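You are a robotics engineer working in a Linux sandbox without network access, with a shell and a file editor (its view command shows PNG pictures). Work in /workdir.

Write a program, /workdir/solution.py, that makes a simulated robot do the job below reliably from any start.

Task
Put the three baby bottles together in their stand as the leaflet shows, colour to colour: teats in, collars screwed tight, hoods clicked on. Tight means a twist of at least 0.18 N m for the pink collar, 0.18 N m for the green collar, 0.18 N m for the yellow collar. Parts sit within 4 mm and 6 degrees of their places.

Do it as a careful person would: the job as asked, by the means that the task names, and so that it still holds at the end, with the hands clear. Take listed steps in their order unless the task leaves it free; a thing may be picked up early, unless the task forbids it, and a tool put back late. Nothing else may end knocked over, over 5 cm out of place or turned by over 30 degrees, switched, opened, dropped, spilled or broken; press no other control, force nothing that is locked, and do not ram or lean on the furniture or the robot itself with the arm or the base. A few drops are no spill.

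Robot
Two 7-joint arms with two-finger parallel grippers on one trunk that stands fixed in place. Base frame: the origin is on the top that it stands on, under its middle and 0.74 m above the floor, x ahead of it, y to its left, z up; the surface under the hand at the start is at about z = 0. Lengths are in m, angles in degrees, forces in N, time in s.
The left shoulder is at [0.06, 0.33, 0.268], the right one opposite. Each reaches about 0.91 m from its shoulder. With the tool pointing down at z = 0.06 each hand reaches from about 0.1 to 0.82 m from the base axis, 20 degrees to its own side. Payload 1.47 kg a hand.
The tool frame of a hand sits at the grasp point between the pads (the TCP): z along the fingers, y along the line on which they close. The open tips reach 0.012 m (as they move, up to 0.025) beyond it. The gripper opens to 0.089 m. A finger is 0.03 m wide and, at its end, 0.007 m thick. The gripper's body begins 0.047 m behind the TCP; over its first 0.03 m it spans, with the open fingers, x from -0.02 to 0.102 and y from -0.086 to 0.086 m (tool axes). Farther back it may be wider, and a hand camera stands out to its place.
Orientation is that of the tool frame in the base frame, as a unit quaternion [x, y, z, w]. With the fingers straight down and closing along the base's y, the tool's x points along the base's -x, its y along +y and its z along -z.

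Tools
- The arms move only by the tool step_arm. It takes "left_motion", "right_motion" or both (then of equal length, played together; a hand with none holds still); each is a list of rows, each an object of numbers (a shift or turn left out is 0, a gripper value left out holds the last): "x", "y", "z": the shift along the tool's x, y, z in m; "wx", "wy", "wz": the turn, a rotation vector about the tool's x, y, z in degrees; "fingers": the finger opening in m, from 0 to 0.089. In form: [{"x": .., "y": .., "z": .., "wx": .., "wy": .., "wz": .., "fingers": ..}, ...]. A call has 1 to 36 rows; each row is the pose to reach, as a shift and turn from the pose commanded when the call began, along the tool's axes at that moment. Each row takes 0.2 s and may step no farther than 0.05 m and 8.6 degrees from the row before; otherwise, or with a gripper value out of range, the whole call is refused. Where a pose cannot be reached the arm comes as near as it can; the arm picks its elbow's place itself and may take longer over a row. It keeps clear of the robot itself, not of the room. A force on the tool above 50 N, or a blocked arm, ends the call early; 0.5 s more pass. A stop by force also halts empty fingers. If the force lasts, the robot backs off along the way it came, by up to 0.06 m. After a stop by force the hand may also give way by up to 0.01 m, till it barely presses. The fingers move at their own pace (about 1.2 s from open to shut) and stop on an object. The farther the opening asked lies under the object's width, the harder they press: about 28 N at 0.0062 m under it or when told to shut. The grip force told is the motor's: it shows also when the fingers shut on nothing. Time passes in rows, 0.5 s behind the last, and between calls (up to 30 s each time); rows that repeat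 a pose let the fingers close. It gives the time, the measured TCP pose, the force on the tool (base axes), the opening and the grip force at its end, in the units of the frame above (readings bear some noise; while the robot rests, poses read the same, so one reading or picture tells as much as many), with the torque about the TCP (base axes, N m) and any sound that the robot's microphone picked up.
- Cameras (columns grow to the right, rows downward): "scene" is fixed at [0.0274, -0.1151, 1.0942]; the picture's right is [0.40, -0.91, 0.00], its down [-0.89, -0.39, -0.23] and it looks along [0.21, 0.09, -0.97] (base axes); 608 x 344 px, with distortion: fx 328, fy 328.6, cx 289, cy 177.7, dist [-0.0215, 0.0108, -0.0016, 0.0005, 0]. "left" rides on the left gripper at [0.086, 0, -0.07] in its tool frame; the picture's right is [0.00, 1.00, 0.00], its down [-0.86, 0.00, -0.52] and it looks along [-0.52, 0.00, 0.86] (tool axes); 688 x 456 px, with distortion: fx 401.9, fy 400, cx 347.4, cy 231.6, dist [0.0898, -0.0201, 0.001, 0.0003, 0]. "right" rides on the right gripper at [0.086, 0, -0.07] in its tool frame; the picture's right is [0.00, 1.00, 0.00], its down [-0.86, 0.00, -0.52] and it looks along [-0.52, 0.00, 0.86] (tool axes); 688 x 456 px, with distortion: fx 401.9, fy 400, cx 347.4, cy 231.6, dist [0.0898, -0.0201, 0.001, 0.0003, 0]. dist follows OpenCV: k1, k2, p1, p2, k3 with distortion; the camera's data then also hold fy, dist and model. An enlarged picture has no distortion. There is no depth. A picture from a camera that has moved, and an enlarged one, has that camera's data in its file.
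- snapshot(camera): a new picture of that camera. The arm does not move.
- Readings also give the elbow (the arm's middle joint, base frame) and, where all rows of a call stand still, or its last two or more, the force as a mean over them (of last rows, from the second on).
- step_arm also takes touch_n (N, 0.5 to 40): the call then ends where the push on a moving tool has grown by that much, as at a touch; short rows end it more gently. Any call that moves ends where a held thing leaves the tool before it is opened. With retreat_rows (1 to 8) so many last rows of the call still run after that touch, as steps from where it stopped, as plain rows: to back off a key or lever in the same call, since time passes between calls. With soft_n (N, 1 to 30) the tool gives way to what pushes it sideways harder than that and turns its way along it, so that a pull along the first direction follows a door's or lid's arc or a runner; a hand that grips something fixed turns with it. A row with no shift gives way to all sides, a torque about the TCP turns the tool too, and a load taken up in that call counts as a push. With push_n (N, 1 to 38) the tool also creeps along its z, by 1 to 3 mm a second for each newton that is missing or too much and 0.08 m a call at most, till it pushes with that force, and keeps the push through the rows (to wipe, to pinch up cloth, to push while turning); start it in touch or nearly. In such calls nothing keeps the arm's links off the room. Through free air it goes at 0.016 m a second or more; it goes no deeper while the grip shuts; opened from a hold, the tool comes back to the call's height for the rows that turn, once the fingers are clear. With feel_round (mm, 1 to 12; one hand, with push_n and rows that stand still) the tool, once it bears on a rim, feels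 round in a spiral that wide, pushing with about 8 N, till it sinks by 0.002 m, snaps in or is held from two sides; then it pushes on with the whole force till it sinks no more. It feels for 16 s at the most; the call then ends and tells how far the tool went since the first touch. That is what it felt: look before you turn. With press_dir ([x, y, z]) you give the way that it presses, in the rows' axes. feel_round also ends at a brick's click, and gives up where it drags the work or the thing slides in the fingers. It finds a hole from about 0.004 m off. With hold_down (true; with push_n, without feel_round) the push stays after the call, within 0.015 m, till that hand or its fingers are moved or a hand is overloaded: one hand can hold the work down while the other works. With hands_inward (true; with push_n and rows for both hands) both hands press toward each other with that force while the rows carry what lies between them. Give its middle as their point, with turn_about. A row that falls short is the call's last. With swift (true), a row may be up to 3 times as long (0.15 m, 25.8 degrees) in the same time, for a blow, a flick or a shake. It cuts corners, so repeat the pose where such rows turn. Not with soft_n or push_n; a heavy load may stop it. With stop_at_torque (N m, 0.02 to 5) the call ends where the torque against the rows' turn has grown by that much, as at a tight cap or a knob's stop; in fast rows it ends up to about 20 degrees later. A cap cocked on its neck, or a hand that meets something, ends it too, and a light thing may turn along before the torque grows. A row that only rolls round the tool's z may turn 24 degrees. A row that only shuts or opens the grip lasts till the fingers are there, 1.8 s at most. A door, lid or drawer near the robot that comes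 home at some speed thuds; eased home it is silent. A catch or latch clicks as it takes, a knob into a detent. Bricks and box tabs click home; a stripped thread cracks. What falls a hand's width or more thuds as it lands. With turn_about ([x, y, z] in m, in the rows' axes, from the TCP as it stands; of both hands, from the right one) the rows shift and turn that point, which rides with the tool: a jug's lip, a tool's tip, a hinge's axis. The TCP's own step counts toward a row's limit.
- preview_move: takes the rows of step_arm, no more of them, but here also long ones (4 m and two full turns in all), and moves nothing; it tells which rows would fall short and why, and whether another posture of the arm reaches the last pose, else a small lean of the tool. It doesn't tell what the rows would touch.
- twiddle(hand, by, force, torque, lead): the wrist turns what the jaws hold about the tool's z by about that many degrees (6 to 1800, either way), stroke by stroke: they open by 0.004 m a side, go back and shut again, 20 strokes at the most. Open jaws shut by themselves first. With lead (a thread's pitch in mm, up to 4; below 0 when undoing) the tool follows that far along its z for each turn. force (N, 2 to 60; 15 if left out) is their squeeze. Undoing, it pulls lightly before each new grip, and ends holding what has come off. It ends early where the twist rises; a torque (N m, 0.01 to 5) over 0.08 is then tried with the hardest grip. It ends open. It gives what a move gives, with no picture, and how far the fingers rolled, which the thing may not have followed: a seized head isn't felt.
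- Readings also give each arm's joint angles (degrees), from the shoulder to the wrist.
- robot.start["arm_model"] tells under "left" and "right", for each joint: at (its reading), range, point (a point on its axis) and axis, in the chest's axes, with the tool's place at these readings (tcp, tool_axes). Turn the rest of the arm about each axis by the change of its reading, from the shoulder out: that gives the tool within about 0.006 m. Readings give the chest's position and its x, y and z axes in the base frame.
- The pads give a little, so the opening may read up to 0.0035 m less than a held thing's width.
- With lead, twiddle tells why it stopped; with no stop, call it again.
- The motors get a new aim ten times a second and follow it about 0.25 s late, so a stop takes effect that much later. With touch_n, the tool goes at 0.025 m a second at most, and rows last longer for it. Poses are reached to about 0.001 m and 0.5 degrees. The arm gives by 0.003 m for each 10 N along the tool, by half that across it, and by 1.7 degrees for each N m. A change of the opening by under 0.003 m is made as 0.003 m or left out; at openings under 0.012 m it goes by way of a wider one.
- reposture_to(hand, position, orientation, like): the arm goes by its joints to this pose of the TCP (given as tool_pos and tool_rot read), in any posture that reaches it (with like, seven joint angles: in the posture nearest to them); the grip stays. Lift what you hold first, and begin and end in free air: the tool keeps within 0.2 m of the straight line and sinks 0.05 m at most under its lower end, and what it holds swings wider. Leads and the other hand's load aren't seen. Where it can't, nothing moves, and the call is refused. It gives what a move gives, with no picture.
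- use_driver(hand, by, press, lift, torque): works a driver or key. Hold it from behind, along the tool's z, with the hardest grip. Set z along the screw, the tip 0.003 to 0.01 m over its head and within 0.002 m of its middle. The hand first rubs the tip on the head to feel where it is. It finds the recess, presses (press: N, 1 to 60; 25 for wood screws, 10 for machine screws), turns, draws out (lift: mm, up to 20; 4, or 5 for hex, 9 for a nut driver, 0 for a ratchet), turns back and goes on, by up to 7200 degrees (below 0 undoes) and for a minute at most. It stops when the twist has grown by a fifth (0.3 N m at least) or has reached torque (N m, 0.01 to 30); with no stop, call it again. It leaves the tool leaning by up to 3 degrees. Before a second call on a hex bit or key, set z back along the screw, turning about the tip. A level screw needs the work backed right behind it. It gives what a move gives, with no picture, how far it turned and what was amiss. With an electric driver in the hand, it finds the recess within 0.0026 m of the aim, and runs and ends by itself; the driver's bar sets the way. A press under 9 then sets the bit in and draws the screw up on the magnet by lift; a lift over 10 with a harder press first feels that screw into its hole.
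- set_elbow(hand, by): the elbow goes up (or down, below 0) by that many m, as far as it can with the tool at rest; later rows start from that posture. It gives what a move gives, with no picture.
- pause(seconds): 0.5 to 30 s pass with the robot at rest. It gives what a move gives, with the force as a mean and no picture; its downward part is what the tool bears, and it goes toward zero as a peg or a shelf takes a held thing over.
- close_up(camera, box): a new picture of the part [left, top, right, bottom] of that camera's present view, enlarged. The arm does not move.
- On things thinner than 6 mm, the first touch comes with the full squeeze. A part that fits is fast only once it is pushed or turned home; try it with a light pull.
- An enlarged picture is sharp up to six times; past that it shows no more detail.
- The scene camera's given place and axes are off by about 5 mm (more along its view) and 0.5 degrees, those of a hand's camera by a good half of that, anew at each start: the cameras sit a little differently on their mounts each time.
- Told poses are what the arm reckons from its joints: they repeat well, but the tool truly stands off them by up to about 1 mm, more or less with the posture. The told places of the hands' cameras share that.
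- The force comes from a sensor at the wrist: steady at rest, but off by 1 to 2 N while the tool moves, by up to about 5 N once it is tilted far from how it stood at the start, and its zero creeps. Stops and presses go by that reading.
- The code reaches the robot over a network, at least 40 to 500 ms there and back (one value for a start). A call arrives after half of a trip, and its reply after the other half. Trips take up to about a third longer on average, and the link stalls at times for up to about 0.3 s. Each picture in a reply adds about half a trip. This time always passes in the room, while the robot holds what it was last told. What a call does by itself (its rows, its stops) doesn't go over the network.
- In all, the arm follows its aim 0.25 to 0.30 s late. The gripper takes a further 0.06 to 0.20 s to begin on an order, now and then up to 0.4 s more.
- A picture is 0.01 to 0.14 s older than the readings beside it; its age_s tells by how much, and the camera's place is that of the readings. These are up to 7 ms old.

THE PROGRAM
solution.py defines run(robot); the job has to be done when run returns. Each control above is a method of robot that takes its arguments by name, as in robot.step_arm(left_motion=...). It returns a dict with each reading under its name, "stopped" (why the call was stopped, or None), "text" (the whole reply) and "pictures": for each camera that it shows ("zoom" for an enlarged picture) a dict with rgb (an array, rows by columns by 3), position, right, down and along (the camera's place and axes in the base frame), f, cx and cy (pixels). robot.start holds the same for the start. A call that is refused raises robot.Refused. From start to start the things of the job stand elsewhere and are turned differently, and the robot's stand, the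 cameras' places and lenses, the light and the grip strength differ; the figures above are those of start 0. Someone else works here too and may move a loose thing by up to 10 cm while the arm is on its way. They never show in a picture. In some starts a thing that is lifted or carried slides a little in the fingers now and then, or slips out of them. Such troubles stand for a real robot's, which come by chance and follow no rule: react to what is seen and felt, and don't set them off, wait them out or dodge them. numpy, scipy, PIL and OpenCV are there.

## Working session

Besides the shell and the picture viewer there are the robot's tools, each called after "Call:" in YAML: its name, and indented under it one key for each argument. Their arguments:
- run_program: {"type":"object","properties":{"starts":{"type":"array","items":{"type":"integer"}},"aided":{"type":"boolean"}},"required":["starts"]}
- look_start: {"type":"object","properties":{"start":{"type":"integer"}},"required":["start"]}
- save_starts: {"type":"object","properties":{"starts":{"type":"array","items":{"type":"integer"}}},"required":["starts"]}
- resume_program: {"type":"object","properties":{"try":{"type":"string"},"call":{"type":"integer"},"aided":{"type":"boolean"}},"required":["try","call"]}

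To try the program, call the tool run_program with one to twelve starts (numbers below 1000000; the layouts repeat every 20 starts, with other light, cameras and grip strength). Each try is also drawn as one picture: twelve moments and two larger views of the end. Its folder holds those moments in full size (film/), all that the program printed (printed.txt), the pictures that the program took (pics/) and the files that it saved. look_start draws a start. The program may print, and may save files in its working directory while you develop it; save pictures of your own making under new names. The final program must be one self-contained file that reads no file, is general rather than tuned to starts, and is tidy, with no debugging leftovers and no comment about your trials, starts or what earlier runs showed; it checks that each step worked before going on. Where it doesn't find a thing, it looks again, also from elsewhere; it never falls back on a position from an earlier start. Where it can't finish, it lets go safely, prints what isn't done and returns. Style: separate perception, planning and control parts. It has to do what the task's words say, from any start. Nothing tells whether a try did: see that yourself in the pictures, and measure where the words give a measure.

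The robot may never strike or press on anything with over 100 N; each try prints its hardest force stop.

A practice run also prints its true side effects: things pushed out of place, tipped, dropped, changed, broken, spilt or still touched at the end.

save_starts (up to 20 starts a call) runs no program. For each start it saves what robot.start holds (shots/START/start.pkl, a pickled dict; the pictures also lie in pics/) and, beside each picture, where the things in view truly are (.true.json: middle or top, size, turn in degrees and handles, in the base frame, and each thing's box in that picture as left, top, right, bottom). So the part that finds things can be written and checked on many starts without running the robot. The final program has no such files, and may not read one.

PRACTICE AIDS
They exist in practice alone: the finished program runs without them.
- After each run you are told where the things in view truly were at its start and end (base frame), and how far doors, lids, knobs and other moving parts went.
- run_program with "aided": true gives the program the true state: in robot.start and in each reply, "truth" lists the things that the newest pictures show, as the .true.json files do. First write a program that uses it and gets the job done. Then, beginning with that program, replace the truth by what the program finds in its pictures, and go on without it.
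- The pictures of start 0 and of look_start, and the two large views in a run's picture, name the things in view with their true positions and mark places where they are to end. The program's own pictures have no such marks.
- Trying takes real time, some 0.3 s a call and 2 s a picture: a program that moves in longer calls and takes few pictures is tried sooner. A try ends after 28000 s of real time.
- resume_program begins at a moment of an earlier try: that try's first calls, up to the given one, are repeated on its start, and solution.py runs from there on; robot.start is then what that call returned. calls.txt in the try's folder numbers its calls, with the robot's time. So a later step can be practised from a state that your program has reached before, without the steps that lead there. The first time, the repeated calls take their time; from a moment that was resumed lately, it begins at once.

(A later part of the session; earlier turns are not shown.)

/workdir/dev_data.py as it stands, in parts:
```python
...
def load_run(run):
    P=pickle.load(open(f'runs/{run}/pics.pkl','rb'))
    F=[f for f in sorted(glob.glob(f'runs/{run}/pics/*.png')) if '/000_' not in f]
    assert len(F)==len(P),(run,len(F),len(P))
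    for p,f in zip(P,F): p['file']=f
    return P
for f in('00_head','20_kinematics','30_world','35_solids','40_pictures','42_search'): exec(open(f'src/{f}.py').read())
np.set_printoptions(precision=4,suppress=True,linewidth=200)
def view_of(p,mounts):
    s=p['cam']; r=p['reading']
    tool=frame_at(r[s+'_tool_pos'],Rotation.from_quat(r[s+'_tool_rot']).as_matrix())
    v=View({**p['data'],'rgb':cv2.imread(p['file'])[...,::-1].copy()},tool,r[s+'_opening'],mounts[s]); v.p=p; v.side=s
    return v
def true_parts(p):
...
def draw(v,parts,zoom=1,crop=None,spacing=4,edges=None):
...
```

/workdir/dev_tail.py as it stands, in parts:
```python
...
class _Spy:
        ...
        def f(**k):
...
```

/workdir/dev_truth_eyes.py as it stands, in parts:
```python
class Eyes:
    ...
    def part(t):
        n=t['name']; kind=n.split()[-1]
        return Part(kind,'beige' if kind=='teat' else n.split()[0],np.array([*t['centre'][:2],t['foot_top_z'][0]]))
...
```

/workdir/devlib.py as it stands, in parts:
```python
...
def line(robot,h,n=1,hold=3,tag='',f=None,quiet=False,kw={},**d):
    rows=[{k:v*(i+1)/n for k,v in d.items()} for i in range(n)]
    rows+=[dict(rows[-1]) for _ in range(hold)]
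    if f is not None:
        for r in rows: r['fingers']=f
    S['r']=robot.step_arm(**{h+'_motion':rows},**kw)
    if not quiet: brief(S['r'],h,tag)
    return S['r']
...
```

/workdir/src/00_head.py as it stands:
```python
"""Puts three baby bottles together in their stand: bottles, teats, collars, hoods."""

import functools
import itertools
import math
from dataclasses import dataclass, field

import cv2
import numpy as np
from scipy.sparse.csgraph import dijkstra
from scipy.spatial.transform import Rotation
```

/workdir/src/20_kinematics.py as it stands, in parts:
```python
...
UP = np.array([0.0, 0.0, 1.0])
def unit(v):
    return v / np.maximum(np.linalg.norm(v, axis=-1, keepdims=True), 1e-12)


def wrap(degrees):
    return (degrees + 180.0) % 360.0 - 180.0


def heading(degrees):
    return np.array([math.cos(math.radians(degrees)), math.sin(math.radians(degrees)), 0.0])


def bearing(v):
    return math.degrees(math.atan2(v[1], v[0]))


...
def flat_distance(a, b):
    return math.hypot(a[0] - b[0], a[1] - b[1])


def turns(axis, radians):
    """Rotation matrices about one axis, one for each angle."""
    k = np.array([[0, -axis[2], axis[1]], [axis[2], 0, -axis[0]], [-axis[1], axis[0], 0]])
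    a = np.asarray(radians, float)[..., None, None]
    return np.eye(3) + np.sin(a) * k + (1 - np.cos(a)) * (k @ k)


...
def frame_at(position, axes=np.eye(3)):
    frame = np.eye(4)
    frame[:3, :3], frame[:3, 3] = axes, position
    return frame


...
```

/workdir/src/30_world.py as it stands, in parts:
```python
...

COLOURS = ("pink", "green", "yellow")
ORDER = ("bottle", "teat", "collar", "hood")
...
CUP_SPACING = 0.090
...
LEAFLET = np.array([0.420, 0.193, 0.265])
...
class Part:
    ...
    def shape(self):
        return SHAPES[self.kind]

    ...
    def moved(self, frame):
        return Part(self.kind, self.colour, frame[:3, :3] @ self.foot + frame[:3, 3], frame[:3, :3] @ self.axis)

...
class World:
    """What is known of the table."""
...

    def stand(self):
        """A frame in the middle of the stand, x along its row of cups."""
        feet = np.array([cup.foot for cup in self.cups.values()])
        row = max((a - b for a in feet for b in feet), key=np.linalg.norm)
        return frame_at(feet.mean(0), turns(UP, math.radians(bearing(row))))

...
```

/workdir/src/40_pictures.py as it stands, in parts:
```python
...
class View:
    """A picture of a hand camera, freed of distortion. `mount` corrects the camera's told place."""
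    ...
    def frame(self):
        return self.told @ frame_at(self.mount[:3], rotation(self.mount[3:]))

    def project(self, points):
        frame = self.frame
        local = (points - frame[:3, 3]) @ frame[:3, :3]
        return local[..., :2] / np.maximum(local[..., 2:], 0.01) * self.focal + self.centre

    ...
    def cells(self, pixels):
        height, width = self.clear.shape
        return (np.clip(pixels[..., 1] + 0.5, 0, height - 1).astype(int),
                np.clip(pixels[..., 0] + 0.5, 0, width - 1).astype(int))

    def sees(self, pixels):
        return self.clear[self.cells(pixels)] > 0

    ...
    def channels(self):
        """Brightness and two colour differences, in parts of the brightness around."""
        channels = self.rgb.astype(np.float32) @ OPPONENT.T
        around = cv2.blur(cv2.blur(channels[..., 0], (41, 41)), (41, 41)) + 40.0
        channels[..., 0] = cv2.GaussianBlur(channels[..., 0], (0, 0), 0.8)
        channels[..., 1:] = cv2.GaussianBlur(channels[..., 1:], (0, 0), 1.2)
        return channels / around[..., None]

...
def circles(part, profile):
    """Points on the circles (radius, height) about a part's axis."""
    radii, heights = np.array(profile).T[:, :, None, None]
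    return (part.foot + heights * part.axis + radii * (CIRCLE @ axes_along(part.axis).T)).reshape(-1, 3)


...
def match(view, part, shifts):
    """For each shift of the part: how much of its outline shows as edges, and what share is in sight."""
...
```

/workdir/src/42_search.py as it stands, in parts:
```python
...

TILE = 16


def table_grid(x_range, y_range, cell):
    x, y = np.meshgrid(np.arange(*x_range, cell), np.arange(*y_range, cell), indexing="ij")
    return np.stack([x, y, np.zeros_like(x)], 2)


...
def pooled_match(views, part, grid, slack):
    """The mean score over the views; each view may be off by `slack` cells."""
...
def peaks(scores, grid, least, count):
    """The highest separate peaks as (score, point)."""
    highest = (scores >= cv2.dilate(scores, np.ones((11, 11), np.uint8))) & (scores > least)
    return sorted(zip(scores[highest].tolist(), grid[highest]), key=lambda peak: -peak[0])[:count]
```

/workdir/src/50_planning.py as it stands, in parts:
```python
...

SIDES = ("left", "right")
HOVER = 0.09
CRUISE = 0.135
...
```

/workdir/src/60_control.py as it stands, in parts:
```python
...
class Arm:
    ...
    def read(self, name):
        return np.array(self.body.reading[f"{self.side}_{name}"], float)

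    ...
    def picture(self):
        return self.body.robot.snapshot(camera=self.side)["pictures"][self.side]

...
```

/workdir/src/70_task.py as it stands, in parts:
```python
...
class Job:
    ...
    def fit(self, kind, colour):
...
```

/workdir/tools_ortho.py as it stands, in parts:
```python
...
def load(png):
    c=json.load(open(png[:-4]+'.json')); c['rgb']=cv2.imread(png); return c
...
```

View /workdir/tmp/a.png

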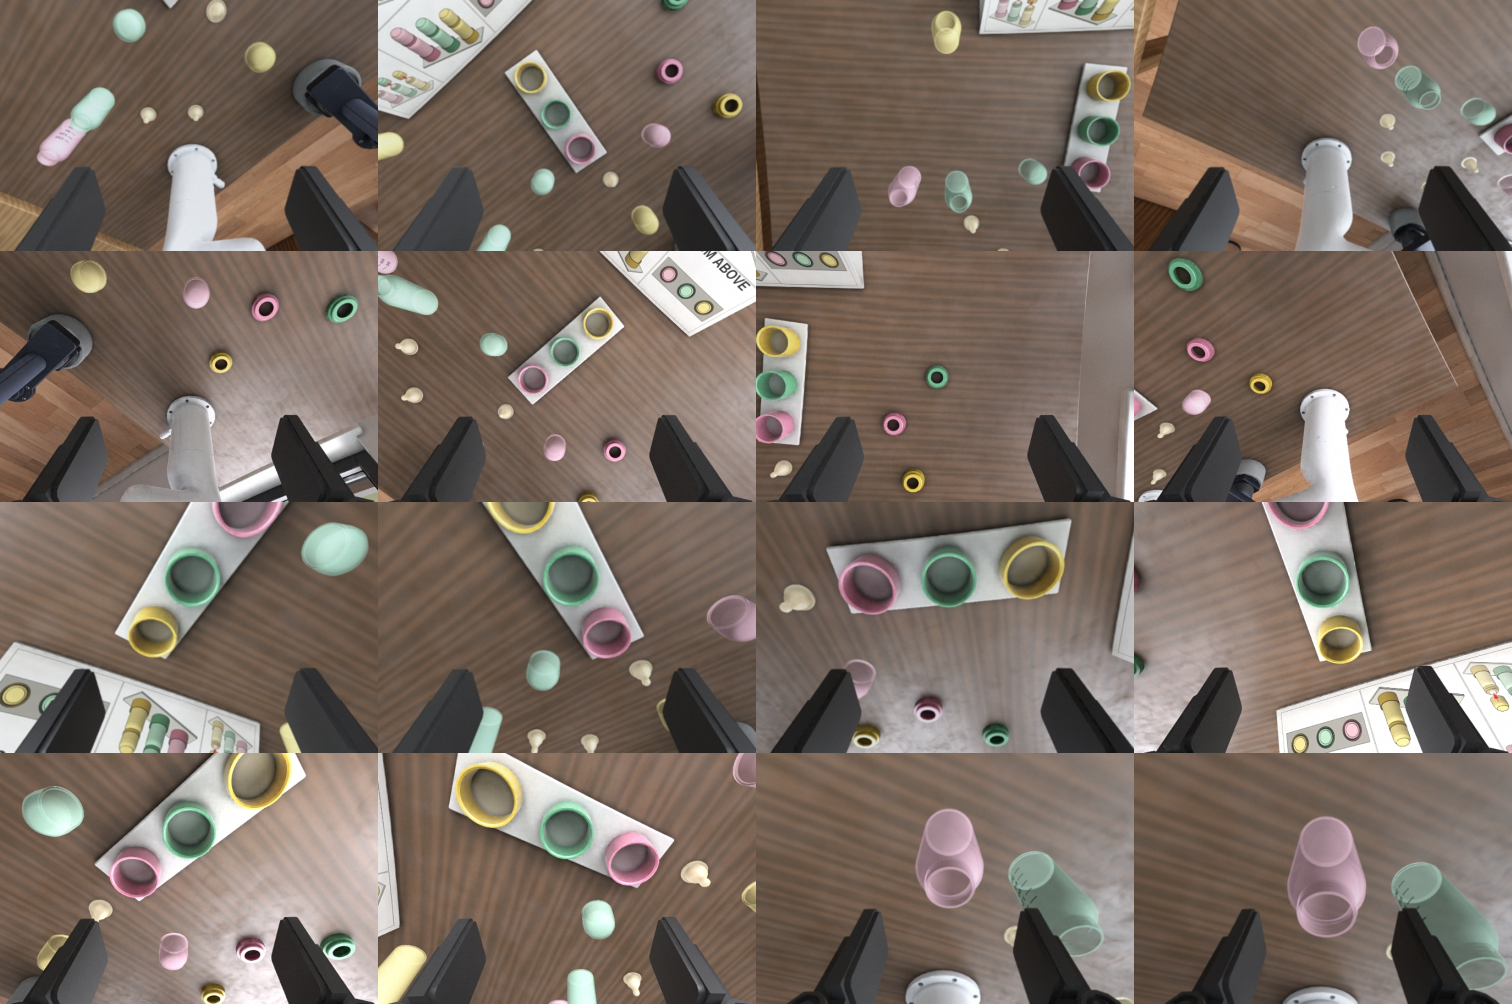

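```bash
cd /workdir; cat >> src/42_search.py <<'EOF'


def leaflet_points(across, up):
    """Points on the leaflet's sloping face, in its own frame."""
    return np.outer(across, (0, 1, 0)) + np.outer(up, unit(LEAFLET[[1, 0, 2]] * (1, 0, 1)))


def find_leaflet(views):
    """The frame at which the leaflet's border runs between the most unlike colours."""
    half, along = LEAFLET[0] / 2, np.linspace(0.02, 0.25, 12)
    across = np.r_[np.linspace(-0.95, 0.95, 24) * half, np.full(12, half), np.full(12, -half)]
    border = leaflet_points(across, np.r_[np.zeros(24), along, along])
    outward = leaflet_points(np.repeat((0, 1, -1), (24, 12, 12)), np.repeat((-1, 0), 24))
    place, yaw = np.array([0.58, 0.0, 0.0]), 0.0
    for spread, swing, step in (((0.2, 0.45), 30.0, 0.012), ((0.03, 0.03), 6.0, 0.004)):
        shifts = place + table_grid((-spread[0], spread[0]), (-spread[1], spread[1]), step).reshape(-1, 3)
        best = -1.0
        for turn in yaw + np.arange(-swing, swing + 0.1, 250.0 * step):
            probes = np.array([border - step * outward, border + step * outward]) @ turns(UP, math.radians(turn)).T
            total, count = np.zeros((2, len(shifts), len(border)))
            for view in views:
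                inner, outer = (view.cells(view.project(shifts[:, None] + points)) for points in probes)
                seen = view.clear[inner] * view.clear[outer]
                change = view.channels[inner] - view.channels[outer]
                total += seen * np.clip(change[..., 0], -0.1, 0.25)
                count += seen
            scores = (total / (count + 0.3)).mean(1)
            if scores.max() > best:
                best, place, found = scores.max(), shifts[scores.argmax()], turn
        yaw = found
    return frame_at(place, turns(UP, math.radians(yaw))), best
EOF
cat > t_leaf.py <<'EOF'
from dev_data import *
import time,sys,os
for r in sys.argv[1:]:
    r=os.path.basename(r)
    P=load_run(r); M={s:np.zeros(6) for s in('left','right')}; V=[view_of(p,M) for p in P[:8]]
    t=time.time(); F,sc=find_leaflet(V)
    T=[t_ for v in V for t_ in v.p['truth'] if t_['name']=='leaflet']
    if not T: print(r,'no truth',F[:3,3]); continue
    T=T[0]; a=T['yaw']+90; c=np.array([*T['centre'][:2],0])-.0965*heading(a)
    print(r,'%.1fs'%(time.time()-t),c,wrap(a),'err',F[:3,3]-c,wrap(bearing(F[:3,0])-a).__round__(1),'%.3f'%sc)
EOF
python3 t_leaf.py runs/024* runs/026* runs/029*
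```

```text
024_start0 2.5s [ 0.6145 -0.0057  0.    ] 1.0 err [ 0.0035 -0.0023  0.    ] 0.0 0.122
024_start1 3.0s [ 0.5924 -0.2194  0.    ] 8.0 err [ 0.0016 -0.0006  0.    ] 0.0 0.153
024_start2 2.7s [0.5386 0.1644 0.    ] -2.0 err [-0.0006  0.0036  0.    ] 0.0 0.148
024_start3 2.7s [0.5507 0.0921 0.    ] -9.0 err [-0.0007 -0.0041  0.    ] 0.0 0.128
026_start10 no truth [0.658 0.152 0.   ]
026_start11 no truth [ 0.646 -0.056  0.   ]
026_start2 2.4s [0.5386 0.1644 0.    ] -2.0 err [-0.0006  0.0036  0.    ] 0.0 0.144
026_start3 2.5s [0.5507 0.0921 0.    ] -9.0 err [-0.0007 -0.0041  0.    ] 0.0 0.121
026_start4 no truth [0.638 0.08  0.   ]
026_start5 no truth [0.654 0.056 0.   ]
026_start6 2.8s [ 0.5495 -0.07    0.    ] 0.0 err [ 0.0045 -0.01    0.    ] 0.0 0.128
026_start7 no truth [0.646 0.088 0.   ]
026_start8 2.8s [ 0.6239 -0.1104  0.    ] 5.0 err [-0.0019 -0.0016  0.    ] 0.0 0.141
026_start9 2.9s [ 0.6255 -0.105   0.    ] 0.0 err [0.0005 0.001  0.    ] 0.0 0.143
029_start10 no truth [0.658 0.152 0.   ]
029_start2 3.0s [0.5386 0.1644 0.    ] -2.0 err [-0.0006  0.0036  0.    ] 0.0 0.145
029_start3 2.5s [0.5507 0.0921 0.    ] -9.0 err [-0.0007 -0.0041  0.    ] 0.0 0.130
029_start5 no truth [0.654 0.056 0.   ]
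029_start6 2.9s [ 0.5495 -0.07    0.    ] 0.0 err [ 0.0045 -0.01    0.    ] 0.0 0.122
029_start8 2.9s [ 0.6239 -0.1104  0.    ] 5.0 err [-0.0019 -0.0016  0.    ] 0.0 0.141
029_start9 2.7s [ 0.6255 -0.105   0.    ] 0.0 err [0.0005 0.001  0.    ] 0.0 0.147
```

```bash
cd /workdir; python3 - <<'EOF'
s=open('src/42_search.py').read()
s=s.replace("    return frame_at(place, turns(UP, math.radians(yaw))), best\n","    return frame_at(place, turns(UP, math.radians(yaw)))\n")
s+='''

def agreement(views, part, slack=0.0):
    """How much of the part's outline shows as edges, over all views that have it in sight."""
    shifts = table_grid((-slack, slack + 1e-6), (-slack, slack + 1e-6), 0.001).reshape(-1, 3)
    total = weight = 0.0
    for view in views:
        scores, seen = match(view, part, shifts)
        share = np.clip((seen.min() - 0.25) / 0.5, 0.0, 1.0)
        total, weight = total + share * scores.max(), weight + share
    return total / max(weight, 0.3)


def tint(views, part):
    """The part's colour as red against green, and both against blue."""
    inside = [(0.85 * r, h) for r, h in part.shape.pieces[0]]
    pixels = [view.rgb[view.cells(at[view.sees(at)])] for view in views for at in [view.project(circles(part, inside))]]
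    red, green, blue = np.log(np.concatenate(pixels + [np.ones((1, 3))]).T + 10.0)
    return np.median([red - green, (red + green) / 2 - blue], axis=1)
'''
open('src/42_search.py','w').write(s)
EOF
cat > t_col.py <<'EOF'
from dev_data import *
import time,sys,os
im=np.full((800,1600,3),255,np.uint8)
C={'pink':(200,0,255),'green':(0,160,0),'yellow':(0,200,220),'beige':(80,80,80)}
for r in sys.argv[1:]:
    r=os.path.basename(r)
    P=load_run(r); M={s:np.zeros(6) for s in('left','right')}; V=[view_of(p,M) for p in P[:8]]
    T={tuple(q.foot.round(3)):q for v in V for q in true_parts(v.p)}.values()
    for q in T:
        t=tint(V,q); k=['bottle','teat','collar','hood','cup'].index(q.kind)
        o=np.array([200+400*(k%4),300+400*(k//4)]); cv2.circle(im,tuple((o+t*[300,-300]).astype(int).tolist()),3,C[q.colour],-1)
        cv2.line(im,(o[0]-150,o[1]),(o[0]+150,o[1]),(0,0,0)); cv2.line(im,(o[0],o[1]-280),(o[0],o[1]+60),(0,0,0))
cv2.imwrite('tmp/a.png',cv2.resize(im,None,fx=.7,fy=.7,interpolation=cv2.INTER_AREA))
EOF
python3 t_col.py runs/024* runs/026* runs/029*
```

```text
(no output)
```

View /workdir/tmp/a.png

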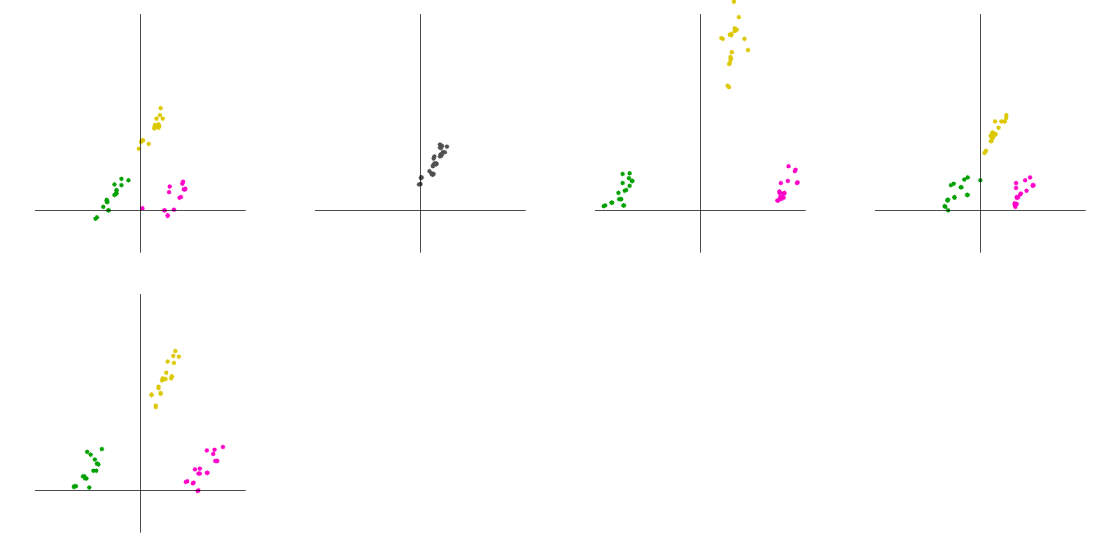

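```bash
cd /workdir; sed -i 's/^from scipy.sparse.csgraph import dijkstra/from scipy.optimize import linear_sum_assignment\nfrom scipy.sparse.csgraph import dijkstra/' src/00_head.py
python3 - <<'EOF'
s=open('src/42_search.py').read()
a=s.index('def tint(')
s=s[:a]+'''def tint(views, part):
    """The part's colour as red against green, and both against blue."""
    inside = circles(part, [(0.85 * r, h) for r, h in part.shape.pieces[0]])
    pixels = np.concatenate([view.rgb[view.cells(at[view.sees(at)])] for view in views for at in [view.project(inside)]])
    unclipped = pixels.max(1) < 250
    if unclipped.sum() > 30:
        pixels = pixels[unclipped]
    red, green, blue = np.log(pixels.T + 10.0)
    return np.median([red - green, (red + green) / 2 - blue], axis=1) if len(pixels) else NEUTRAL_TINT


def name_colours(views, parts, colours):
    """Gives parts of one kind the colours that suit them best, each colour once."""
    tints = np.array([tint(views, part) for part in parts]).reshape(-1, 2) - NEUTRAL_TINT
    for k, c in zip(*linear_sum_assignment(tints @ np.array([TINTS[c] for c in colours]).T, maximize=True)):
        parts[k].colour = colours[c]
'''
s=s.replace("TILE = 16\n","""TILE = 16
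NEUTRAL_TINT = np.array([0.03, 0.18])
TINTS = {"pink": (0.87, -0.5), "green": (-0.95, -0.3), "yellow": (0.1, 1.0), "beige": (0.0, 0.0)}
""")
open('src/42_search.py','w').write(s)
EOF
cat > src/45_eyes.py <<'EOF'

# ----------------------------------------------------------------------------
# Perception: what the hand cameras tell about the table
# ----------------------------------------------------------------------------

CELL = 0.0025
CONVINCING = 0.55
IN_HAND = np.array([0.002, 0.0004, 0.002, 0.003, 0.04, 0.003])


class Eyes:
    """Keeps the world up to date from the pictures of the hand cameras."""

    def __init__(self, world, bases):
        self.world, self.bases = world, bases
        self.mounts = {side: np.zeros(6) for side in SIDES}

    def view(self, arm):
        return View(arm.picture(), arm.pose, arm.opening, self.mounts[arm.side])

    def survey(self, views):
        world, grid = self.world, table_grid((-0.05, 0.85), (-0.8, 0.8), CELL)
        if world.leaflet is None:
            world.leaflet = find_leaflet(views)
        self.find_stand(views, grid)
        for kind in ("bottle", "collar", "hood", "teat"):
            colours = world.unseen(kind)
            if colours:
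                found = self.search(views, Part(kind, "", np.zeros(3)), grid, 2)[:len(colours)]
                name_colours(views, found, colours)
                world.loose += found

    def find_stand(self, views, grid):
        scores = pooled_match(views, Part("cup", "", np.zeros(3)), grid, 2)
        rows = np.array([[k * CUP_SPACING * heading(a) for k in (-1, 0, 1)] for a in range(180)])
        best = (0.0, None)
        for _, middle in peaks(scores, grid, 0.2, 12):
            cells = np.round((middle + rows - grid[0, 0]) / CELL).astype(int)
            row_scores = scores[cells[..., 0].clip(0, grid.shape[0] - 1), cells[..., 1].clip(0, grid.shape[1] - 1)].mean(1)
            if row_scores.max() > best[0]:
                best = (row_scores.max(), middle + rows[row_scores.argmax()])
        if best[0] < CONVINCING:
            return
        cups = [Part("cup", "", foot) for foot in best[1]]
        fit(views, cups)
        name_colours(views, cups, COLOURS)
        self.world.cups = {cup.colour: cup for cup in cups}

    def is_free(self, part, others):
        """Whether the part could stand there."""
        width, depth, _ = LEAFLET
        x, y, _ = part.moved(np.linalg.inv(self.world.leaflet)).middle
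        return not (x > 0.0 and abs(y) < width / 2
                    or any(flat_distance(part.middle, base) < 0.07 for base in self.bases)
                    or any(flat_distance(part.middle, other.middle) < part.shape.radius + other.shape.radius - 0.004
                           for other in others))

    def search(self, views, template, grid, slack, ignore=()):
        """Free places where something like the template shows, the most convincing first."""
        others = [other for other in self.world.parts() if other not in ignore]
        found = []
        for _, spot in peaks(pooled_match(views, template, grid, slack), grid, CONVINCING - 0.15, 24):
            part = template.moved(frame_at(spot))
            if self.is_free(part, others + [part for _, part in found]):
                fit(views, [part])
                found.append((agreement(views, part, 0.002), part))
        self.dbg.append((template.kind,sorted(found, key=lambda hit: -hit[0])))
        return [part for score, part in sorted(found, key=lambda hit: -hit[0]) if score > CONVINCING]
    dbg=[]

    def calibrate(self, side, views):
        """Finds how the camera sits on its hand, from views of the same things with the hand turned."""
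        parts = [part for part in self.world.parts()
                 if sum(view.sees(view.project(part.middle)) for view in views) >= 2]
        fit(views, parts, mount=self.mounts[side], reaches=(12.0, 10.0, 8.0, 6.0, 5.0, 4.0, 3.0, 3.0, 2.0))
EOF
python3 - <<'EOF'
s=open('/workdir/src/30_world.py').read()
s=s.replace('''    def stand(self):''','''    def unseen(self, kind):
        """The colours of the parts of that kind whose place is not known."""
        colours = ["beige"] * 3 if kind == "teat" else list(COLOURS)
        for part in self.parts():
            if part.kind == kind:
                colours.remove(part.colour)
        return colours

    def stand(self):''')
s=s.replace('COLOURS = (','SIDES = ("left", "right")\nCOLOURS = (',1)
open('/workdir/src/30_world.py','w').write(s)
s=open('/workdir/src/50_planning.py').read().replace('SIDES = ("left", "right")\n','');open('/workdir/src/50_planning.py','w').write(s)
s=open('/workdir/dev_data.py').read().replace("'42_search')","'42_search','45_eyes')");open('/workdir/dev_data.py','w').write(s)
EOF
cat > t_sur.py <<'EOF'
from dev_data import *
import time,sys,os
MT=pickle.load(open('tmp/mounts.pkl','rb'))
for r in sys.argv[1:]:
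    r=os.path.basename(r)
    P=load_run(r); W=World(); E=Eyes(W,[(0.06,.33),(.06,-.33),(0,0)]); E.dbg=[]; V=[view_of(p,E.mounts) for p in P[:8]]
    T=list({tuple(q.foot.round(3)):q for v in V for q in true_parts(v.p)}.values())
    t=time.time(); E.survey(V)
    def err():
        e=[min([flat_distance(p.foot,q.foot) for q in T if (q.kind,q.colour)==(p.kind,p.colour)]+[9]) for p in W.parts()]
        return 'n %d mean %.1f max %.1f'%(len(e),np.mean(e)*1000,max(e)*1000)
    print(r,'%.0fs'%(time.time()-t),err(),' '.join(k+':'+','.join('%.2f'%s for s,_ in f[:5]) for k,f in E.dbg))
    for s in SIDES:
        C=[view_of(p,E.mounts) for p in P[8:14] if p['cam']==s]
        E.calibrate(s,[v for v in V if v.side==s]+C)
    print('    ',err(),[((E.mounts[s]-MT[r][s])*1000).round(1) for s in SIDES] if r in MT else '')
    pickle.dump((W,E.mounts),open(f'tmp/world_{r}.pkl','wb'))
EOF
export OMP_NUM_THREADS=1; (python3 t_sur.py runs/024* runs/026_start{4,7,11} runs/022* > tmp/a.txt &  python3 t_sur.py runs/029* > tmp/b.txt; wait); cat tmp/a.txt tmp/b.txt
```

```text
024_start0 18s n 15 mean 3.3 max 5.3 bottle:0.89,0.85,0.84,0.42 collar:0.93,0.92,0.90,0.61,0.51 hood:0.90,0.90,0.87 teat:0.96,0.95,0.94
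     n 15 mean 1.4 max 2.4 
024_start1 16s n 15 mean 1.4 max 2.5 bottle:0.88,0.88,0.82,0.76,0.61 collar:0.95,0.94,0.94,0.58,0.55 hood:0.91,0.90,0.90 teat:0.97,0.96,0.94
     n 15 mean 1.1 max 1.5 
024_start2 15s n 15 mean 1.5 max 2.4 bottle:0.91,0.91,0.85,0.44,0.41 collar:0.96,0.95,0.94,0.54,0.48 hood:0.93,0.88,0.88 teat:0.96,0.96,0.95
     n 15 mean 0.7 max 1.4 
024_start3 15s n 15 mean 1.6 max 2.9 bottle:0.89,0.87,0.81,0.51 collar:0.94,0.94,0.88,0.58,0.55 hood:0.88,0.86,0.85 teat:0.96,0.94,0.87,0.48
     n 15 mean 0.7 max 1.0 
026_start4 15s n 15 mean 1.2 max 1.8 bottle:0.89,0.88,0.86,0.68,0.51 collar:0.95,0.93,0.93,0.54,0.51 hood:0.91,0.87,0.87 teat:0.96,0.95,0.95,0.52
     n 15 mean 0.6 max 1.4 [array([-0.6, -0.9,  0.7, -3.3,  0.6, -1.3]), array([ 0. , -0. ,  0.8,  0.2,  0.6, -0.4])]
026_start7 15s n 15 mean 2.1 max 3.5 bottle:0.93,0.91,0.91,0.57,0.41 collar:0.96,0.95,0.90,0.57,0.55 hood:0.92,0.90,0.89,0.51 teat:0.97,0.97,0.97,0.64
     n 15 mean 0.6 max 1.1 [array([ 0.5, -0.2, -0.2, -1.2, -1.2,  0. ]), array([ 0.5, -0.6, -0.1, -3.7, -1.8,  1.4])]
026_start11 16s n 15 mean 1.8 max 2.9 bottle:0.90,0.88,0.84,0.69,0.46 collar:0.96,0.90,0.85,0.60,0.59 hood:0.87,0.86,0.84 teat:0.97,0.94,0.89,0.52
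     n 15 mean 0.9 max 1.7 [array([-0.1, -0.2, -0.1, -1.3, -0.5, -2.4]), array([ 0.7, -0.4, -0.3, -1.6, -0.4, -0.7])]
022_start0 15s n 15 mean 2.9 max 5.3 bottle:0.89,0.87,0.87,0.41 collar:0.93,0.91,0.91,0.61,0.50 hood:0.91,0.91,0.87 teat:0.96,0.95,0.94
     n 15 mean 1.6 max 2.7 
029_start10 17s n 15 mean 2.8 max 6.1 bottle:0.85,0.84,0.83,0.55 collar:0.95,0.94,0.94,0.57,0.53 hood:0.91,0.88,0.86 teat:0.98,0.94,0.94
     n 15 mean 1.0 max 1.7 [array([ 0.6, -0.8,  0.1, -0.8, -1. ,  0. ]), array([ 0.7, -1.3, -0.1, -6. , -1.4,  1.3])]
029_start2 17s n 15 mean 1.4 max 2.5 bottle:0.90,0.90,0.85,0.44,0.42 collar:0.96,0.95,0.94,0.55,0.48 hood:0.93,0.88,0.88,0.58 teat:0.96,0.95,0.95
     n 15 mean 0.9 max 1.7 [array([ 0.4,  0.2,  0.4, -0.5, -0.1, -0.7]), array([ 0.7, -0.2,  0.2, -1.8, -1.5, -1.3])]
029_start3 16s n 15 mean 1.6 max 2.7 bottle:0.89,0.89,0.82,0.51,0.38 collar:0.94,0.94,0.88,0.59,0.53 hood:0.86,0.86,0.81 teat:0.96,0.94,0.86,0.46
     n 15 mean 0.7 max 1.1 [array([ 0.3,  0. ,  0.3, -0.2, -0.6, -1.1]), array([ 1.2,  0.4, -0.3,  0.4, -3.6,  0.5])]
029_start5 14s n 15 mean 3.5 max 7.9 bottle:0.86,0.78,0.72,0.53 collar:0.89,0.89,0.87,0.46,0.45 hood:0.82,0.77,0.73 teat:0.85,0.84,0.83,0.64
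     n 15 mean 1.0 max 7.9 [array([ 0.1, -1.4,  0.2, -5. , -0.1, -1.2]), array([-0.5,  0.2,  0.2, -0.1,  0.5,  0.4])]
029_start6 15s n 15 mean 1.7 max 3.6 bottle:0.91,0.85,0.79,0.49,0.44 collar:0.95,0.95,0.94,0.56,0.51 hood:0.91,0.86,0.83 teat:0.94,0.93,0.92,0.66
     n 15 mean 1.0 max 1.4 [array([ 0.1, -0.9,  0.5, -2.2,  0.3, -1.1]), array([ 1. , -1.1,  0. , -4.3, -1.9,  2. ])]
029_start8 15s n 15 mean 2.3 max 3.0 bottle:0.89,0.88,0.83,0.66,0.44 collar:0.94,0.93,0.92,0.51,0.47 hood:0.88,0.87,0.85,0.45 teat:0.95,0.95,0.93,0.45
     n 15 mean 1.1 max 1.8 
029_start9 15s n 15 mean 2.0 max 4.2 bottle:0.91,0.87,0.85,0.77,0.44 collar:0.95,0.94,0.94,0.55,0.48 hood:0.93,0.91,0.89 teat:0.97,0.96,0.95
     n 15 mean 0.8 max 1.7 
```

```bash
cd /workdir; cat > t_b.py <<'EOF'
from dev_data import *
import sys
r=sys.argv[1]; P=load_run(r); W,M=pickle.load(open(f'tmp/world_{r}.pkl','rb'))
ims=[]
for i,p in enumerate(P):
    if i>13: print(i,p['who'].split('/')[-2],end='; ')
sel=list(map(int,sys.argv[2:]))
for i in sel:
    v=view_of(P[i],M); T=[q for q in true_parts(P[i]) if v.sees(v.project(q.middle)) or flat_distance(q.foot,v.tool[:3,3])<.03]
    ims.append(cv2.resize(draw(v,T,spacing=8),None,fx=.55,fy=.55,interpolation=cv2.INTER_AREA))
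cv2.imwrite('tmp/a.png',np.vstack([np.hstack(ims[i:i+4]) for i in range(0,len(ims),4)]))
EOF
python3 t_b.py 029_start2 15 16 17 18 30 31 32 33 45 46 47 49 63 64 65 66
```

```text
14 view; 15 view; 16 view; 17 view; 18 view; 19 view; 20 view; 21 view; 22 view; 23 view; 24 view; 25 view; 26 view; 27 view; 28 view; 29 view; 30 view; 31 view; 32 view; 33 view; 34 view; 35 view; 36 view; 37 view; 38 view; 39 view; 40 view; 41 view; 42 view; 43 view; 44 view; 45 view; 46 view; 47 view; 48 view; 49 view; 50 view; 51 view; 52 view; 53 view; 54 view; 55 view; 56 view; 57 view; 58 view; 59 view; 60 view; 61 view; 62 view; 63 view; 64 view; 65 view; 66 view; 67 view; 68 view; 69 view; 70 view; 71 view; 72 view; 73 view; 74 view; 75 view; 76 view; 77 view; 78 view; 79 view; 80 view; 81 view; 82 view; 83 view; 84 view; 85 view; 86 view; 87 view; 
```

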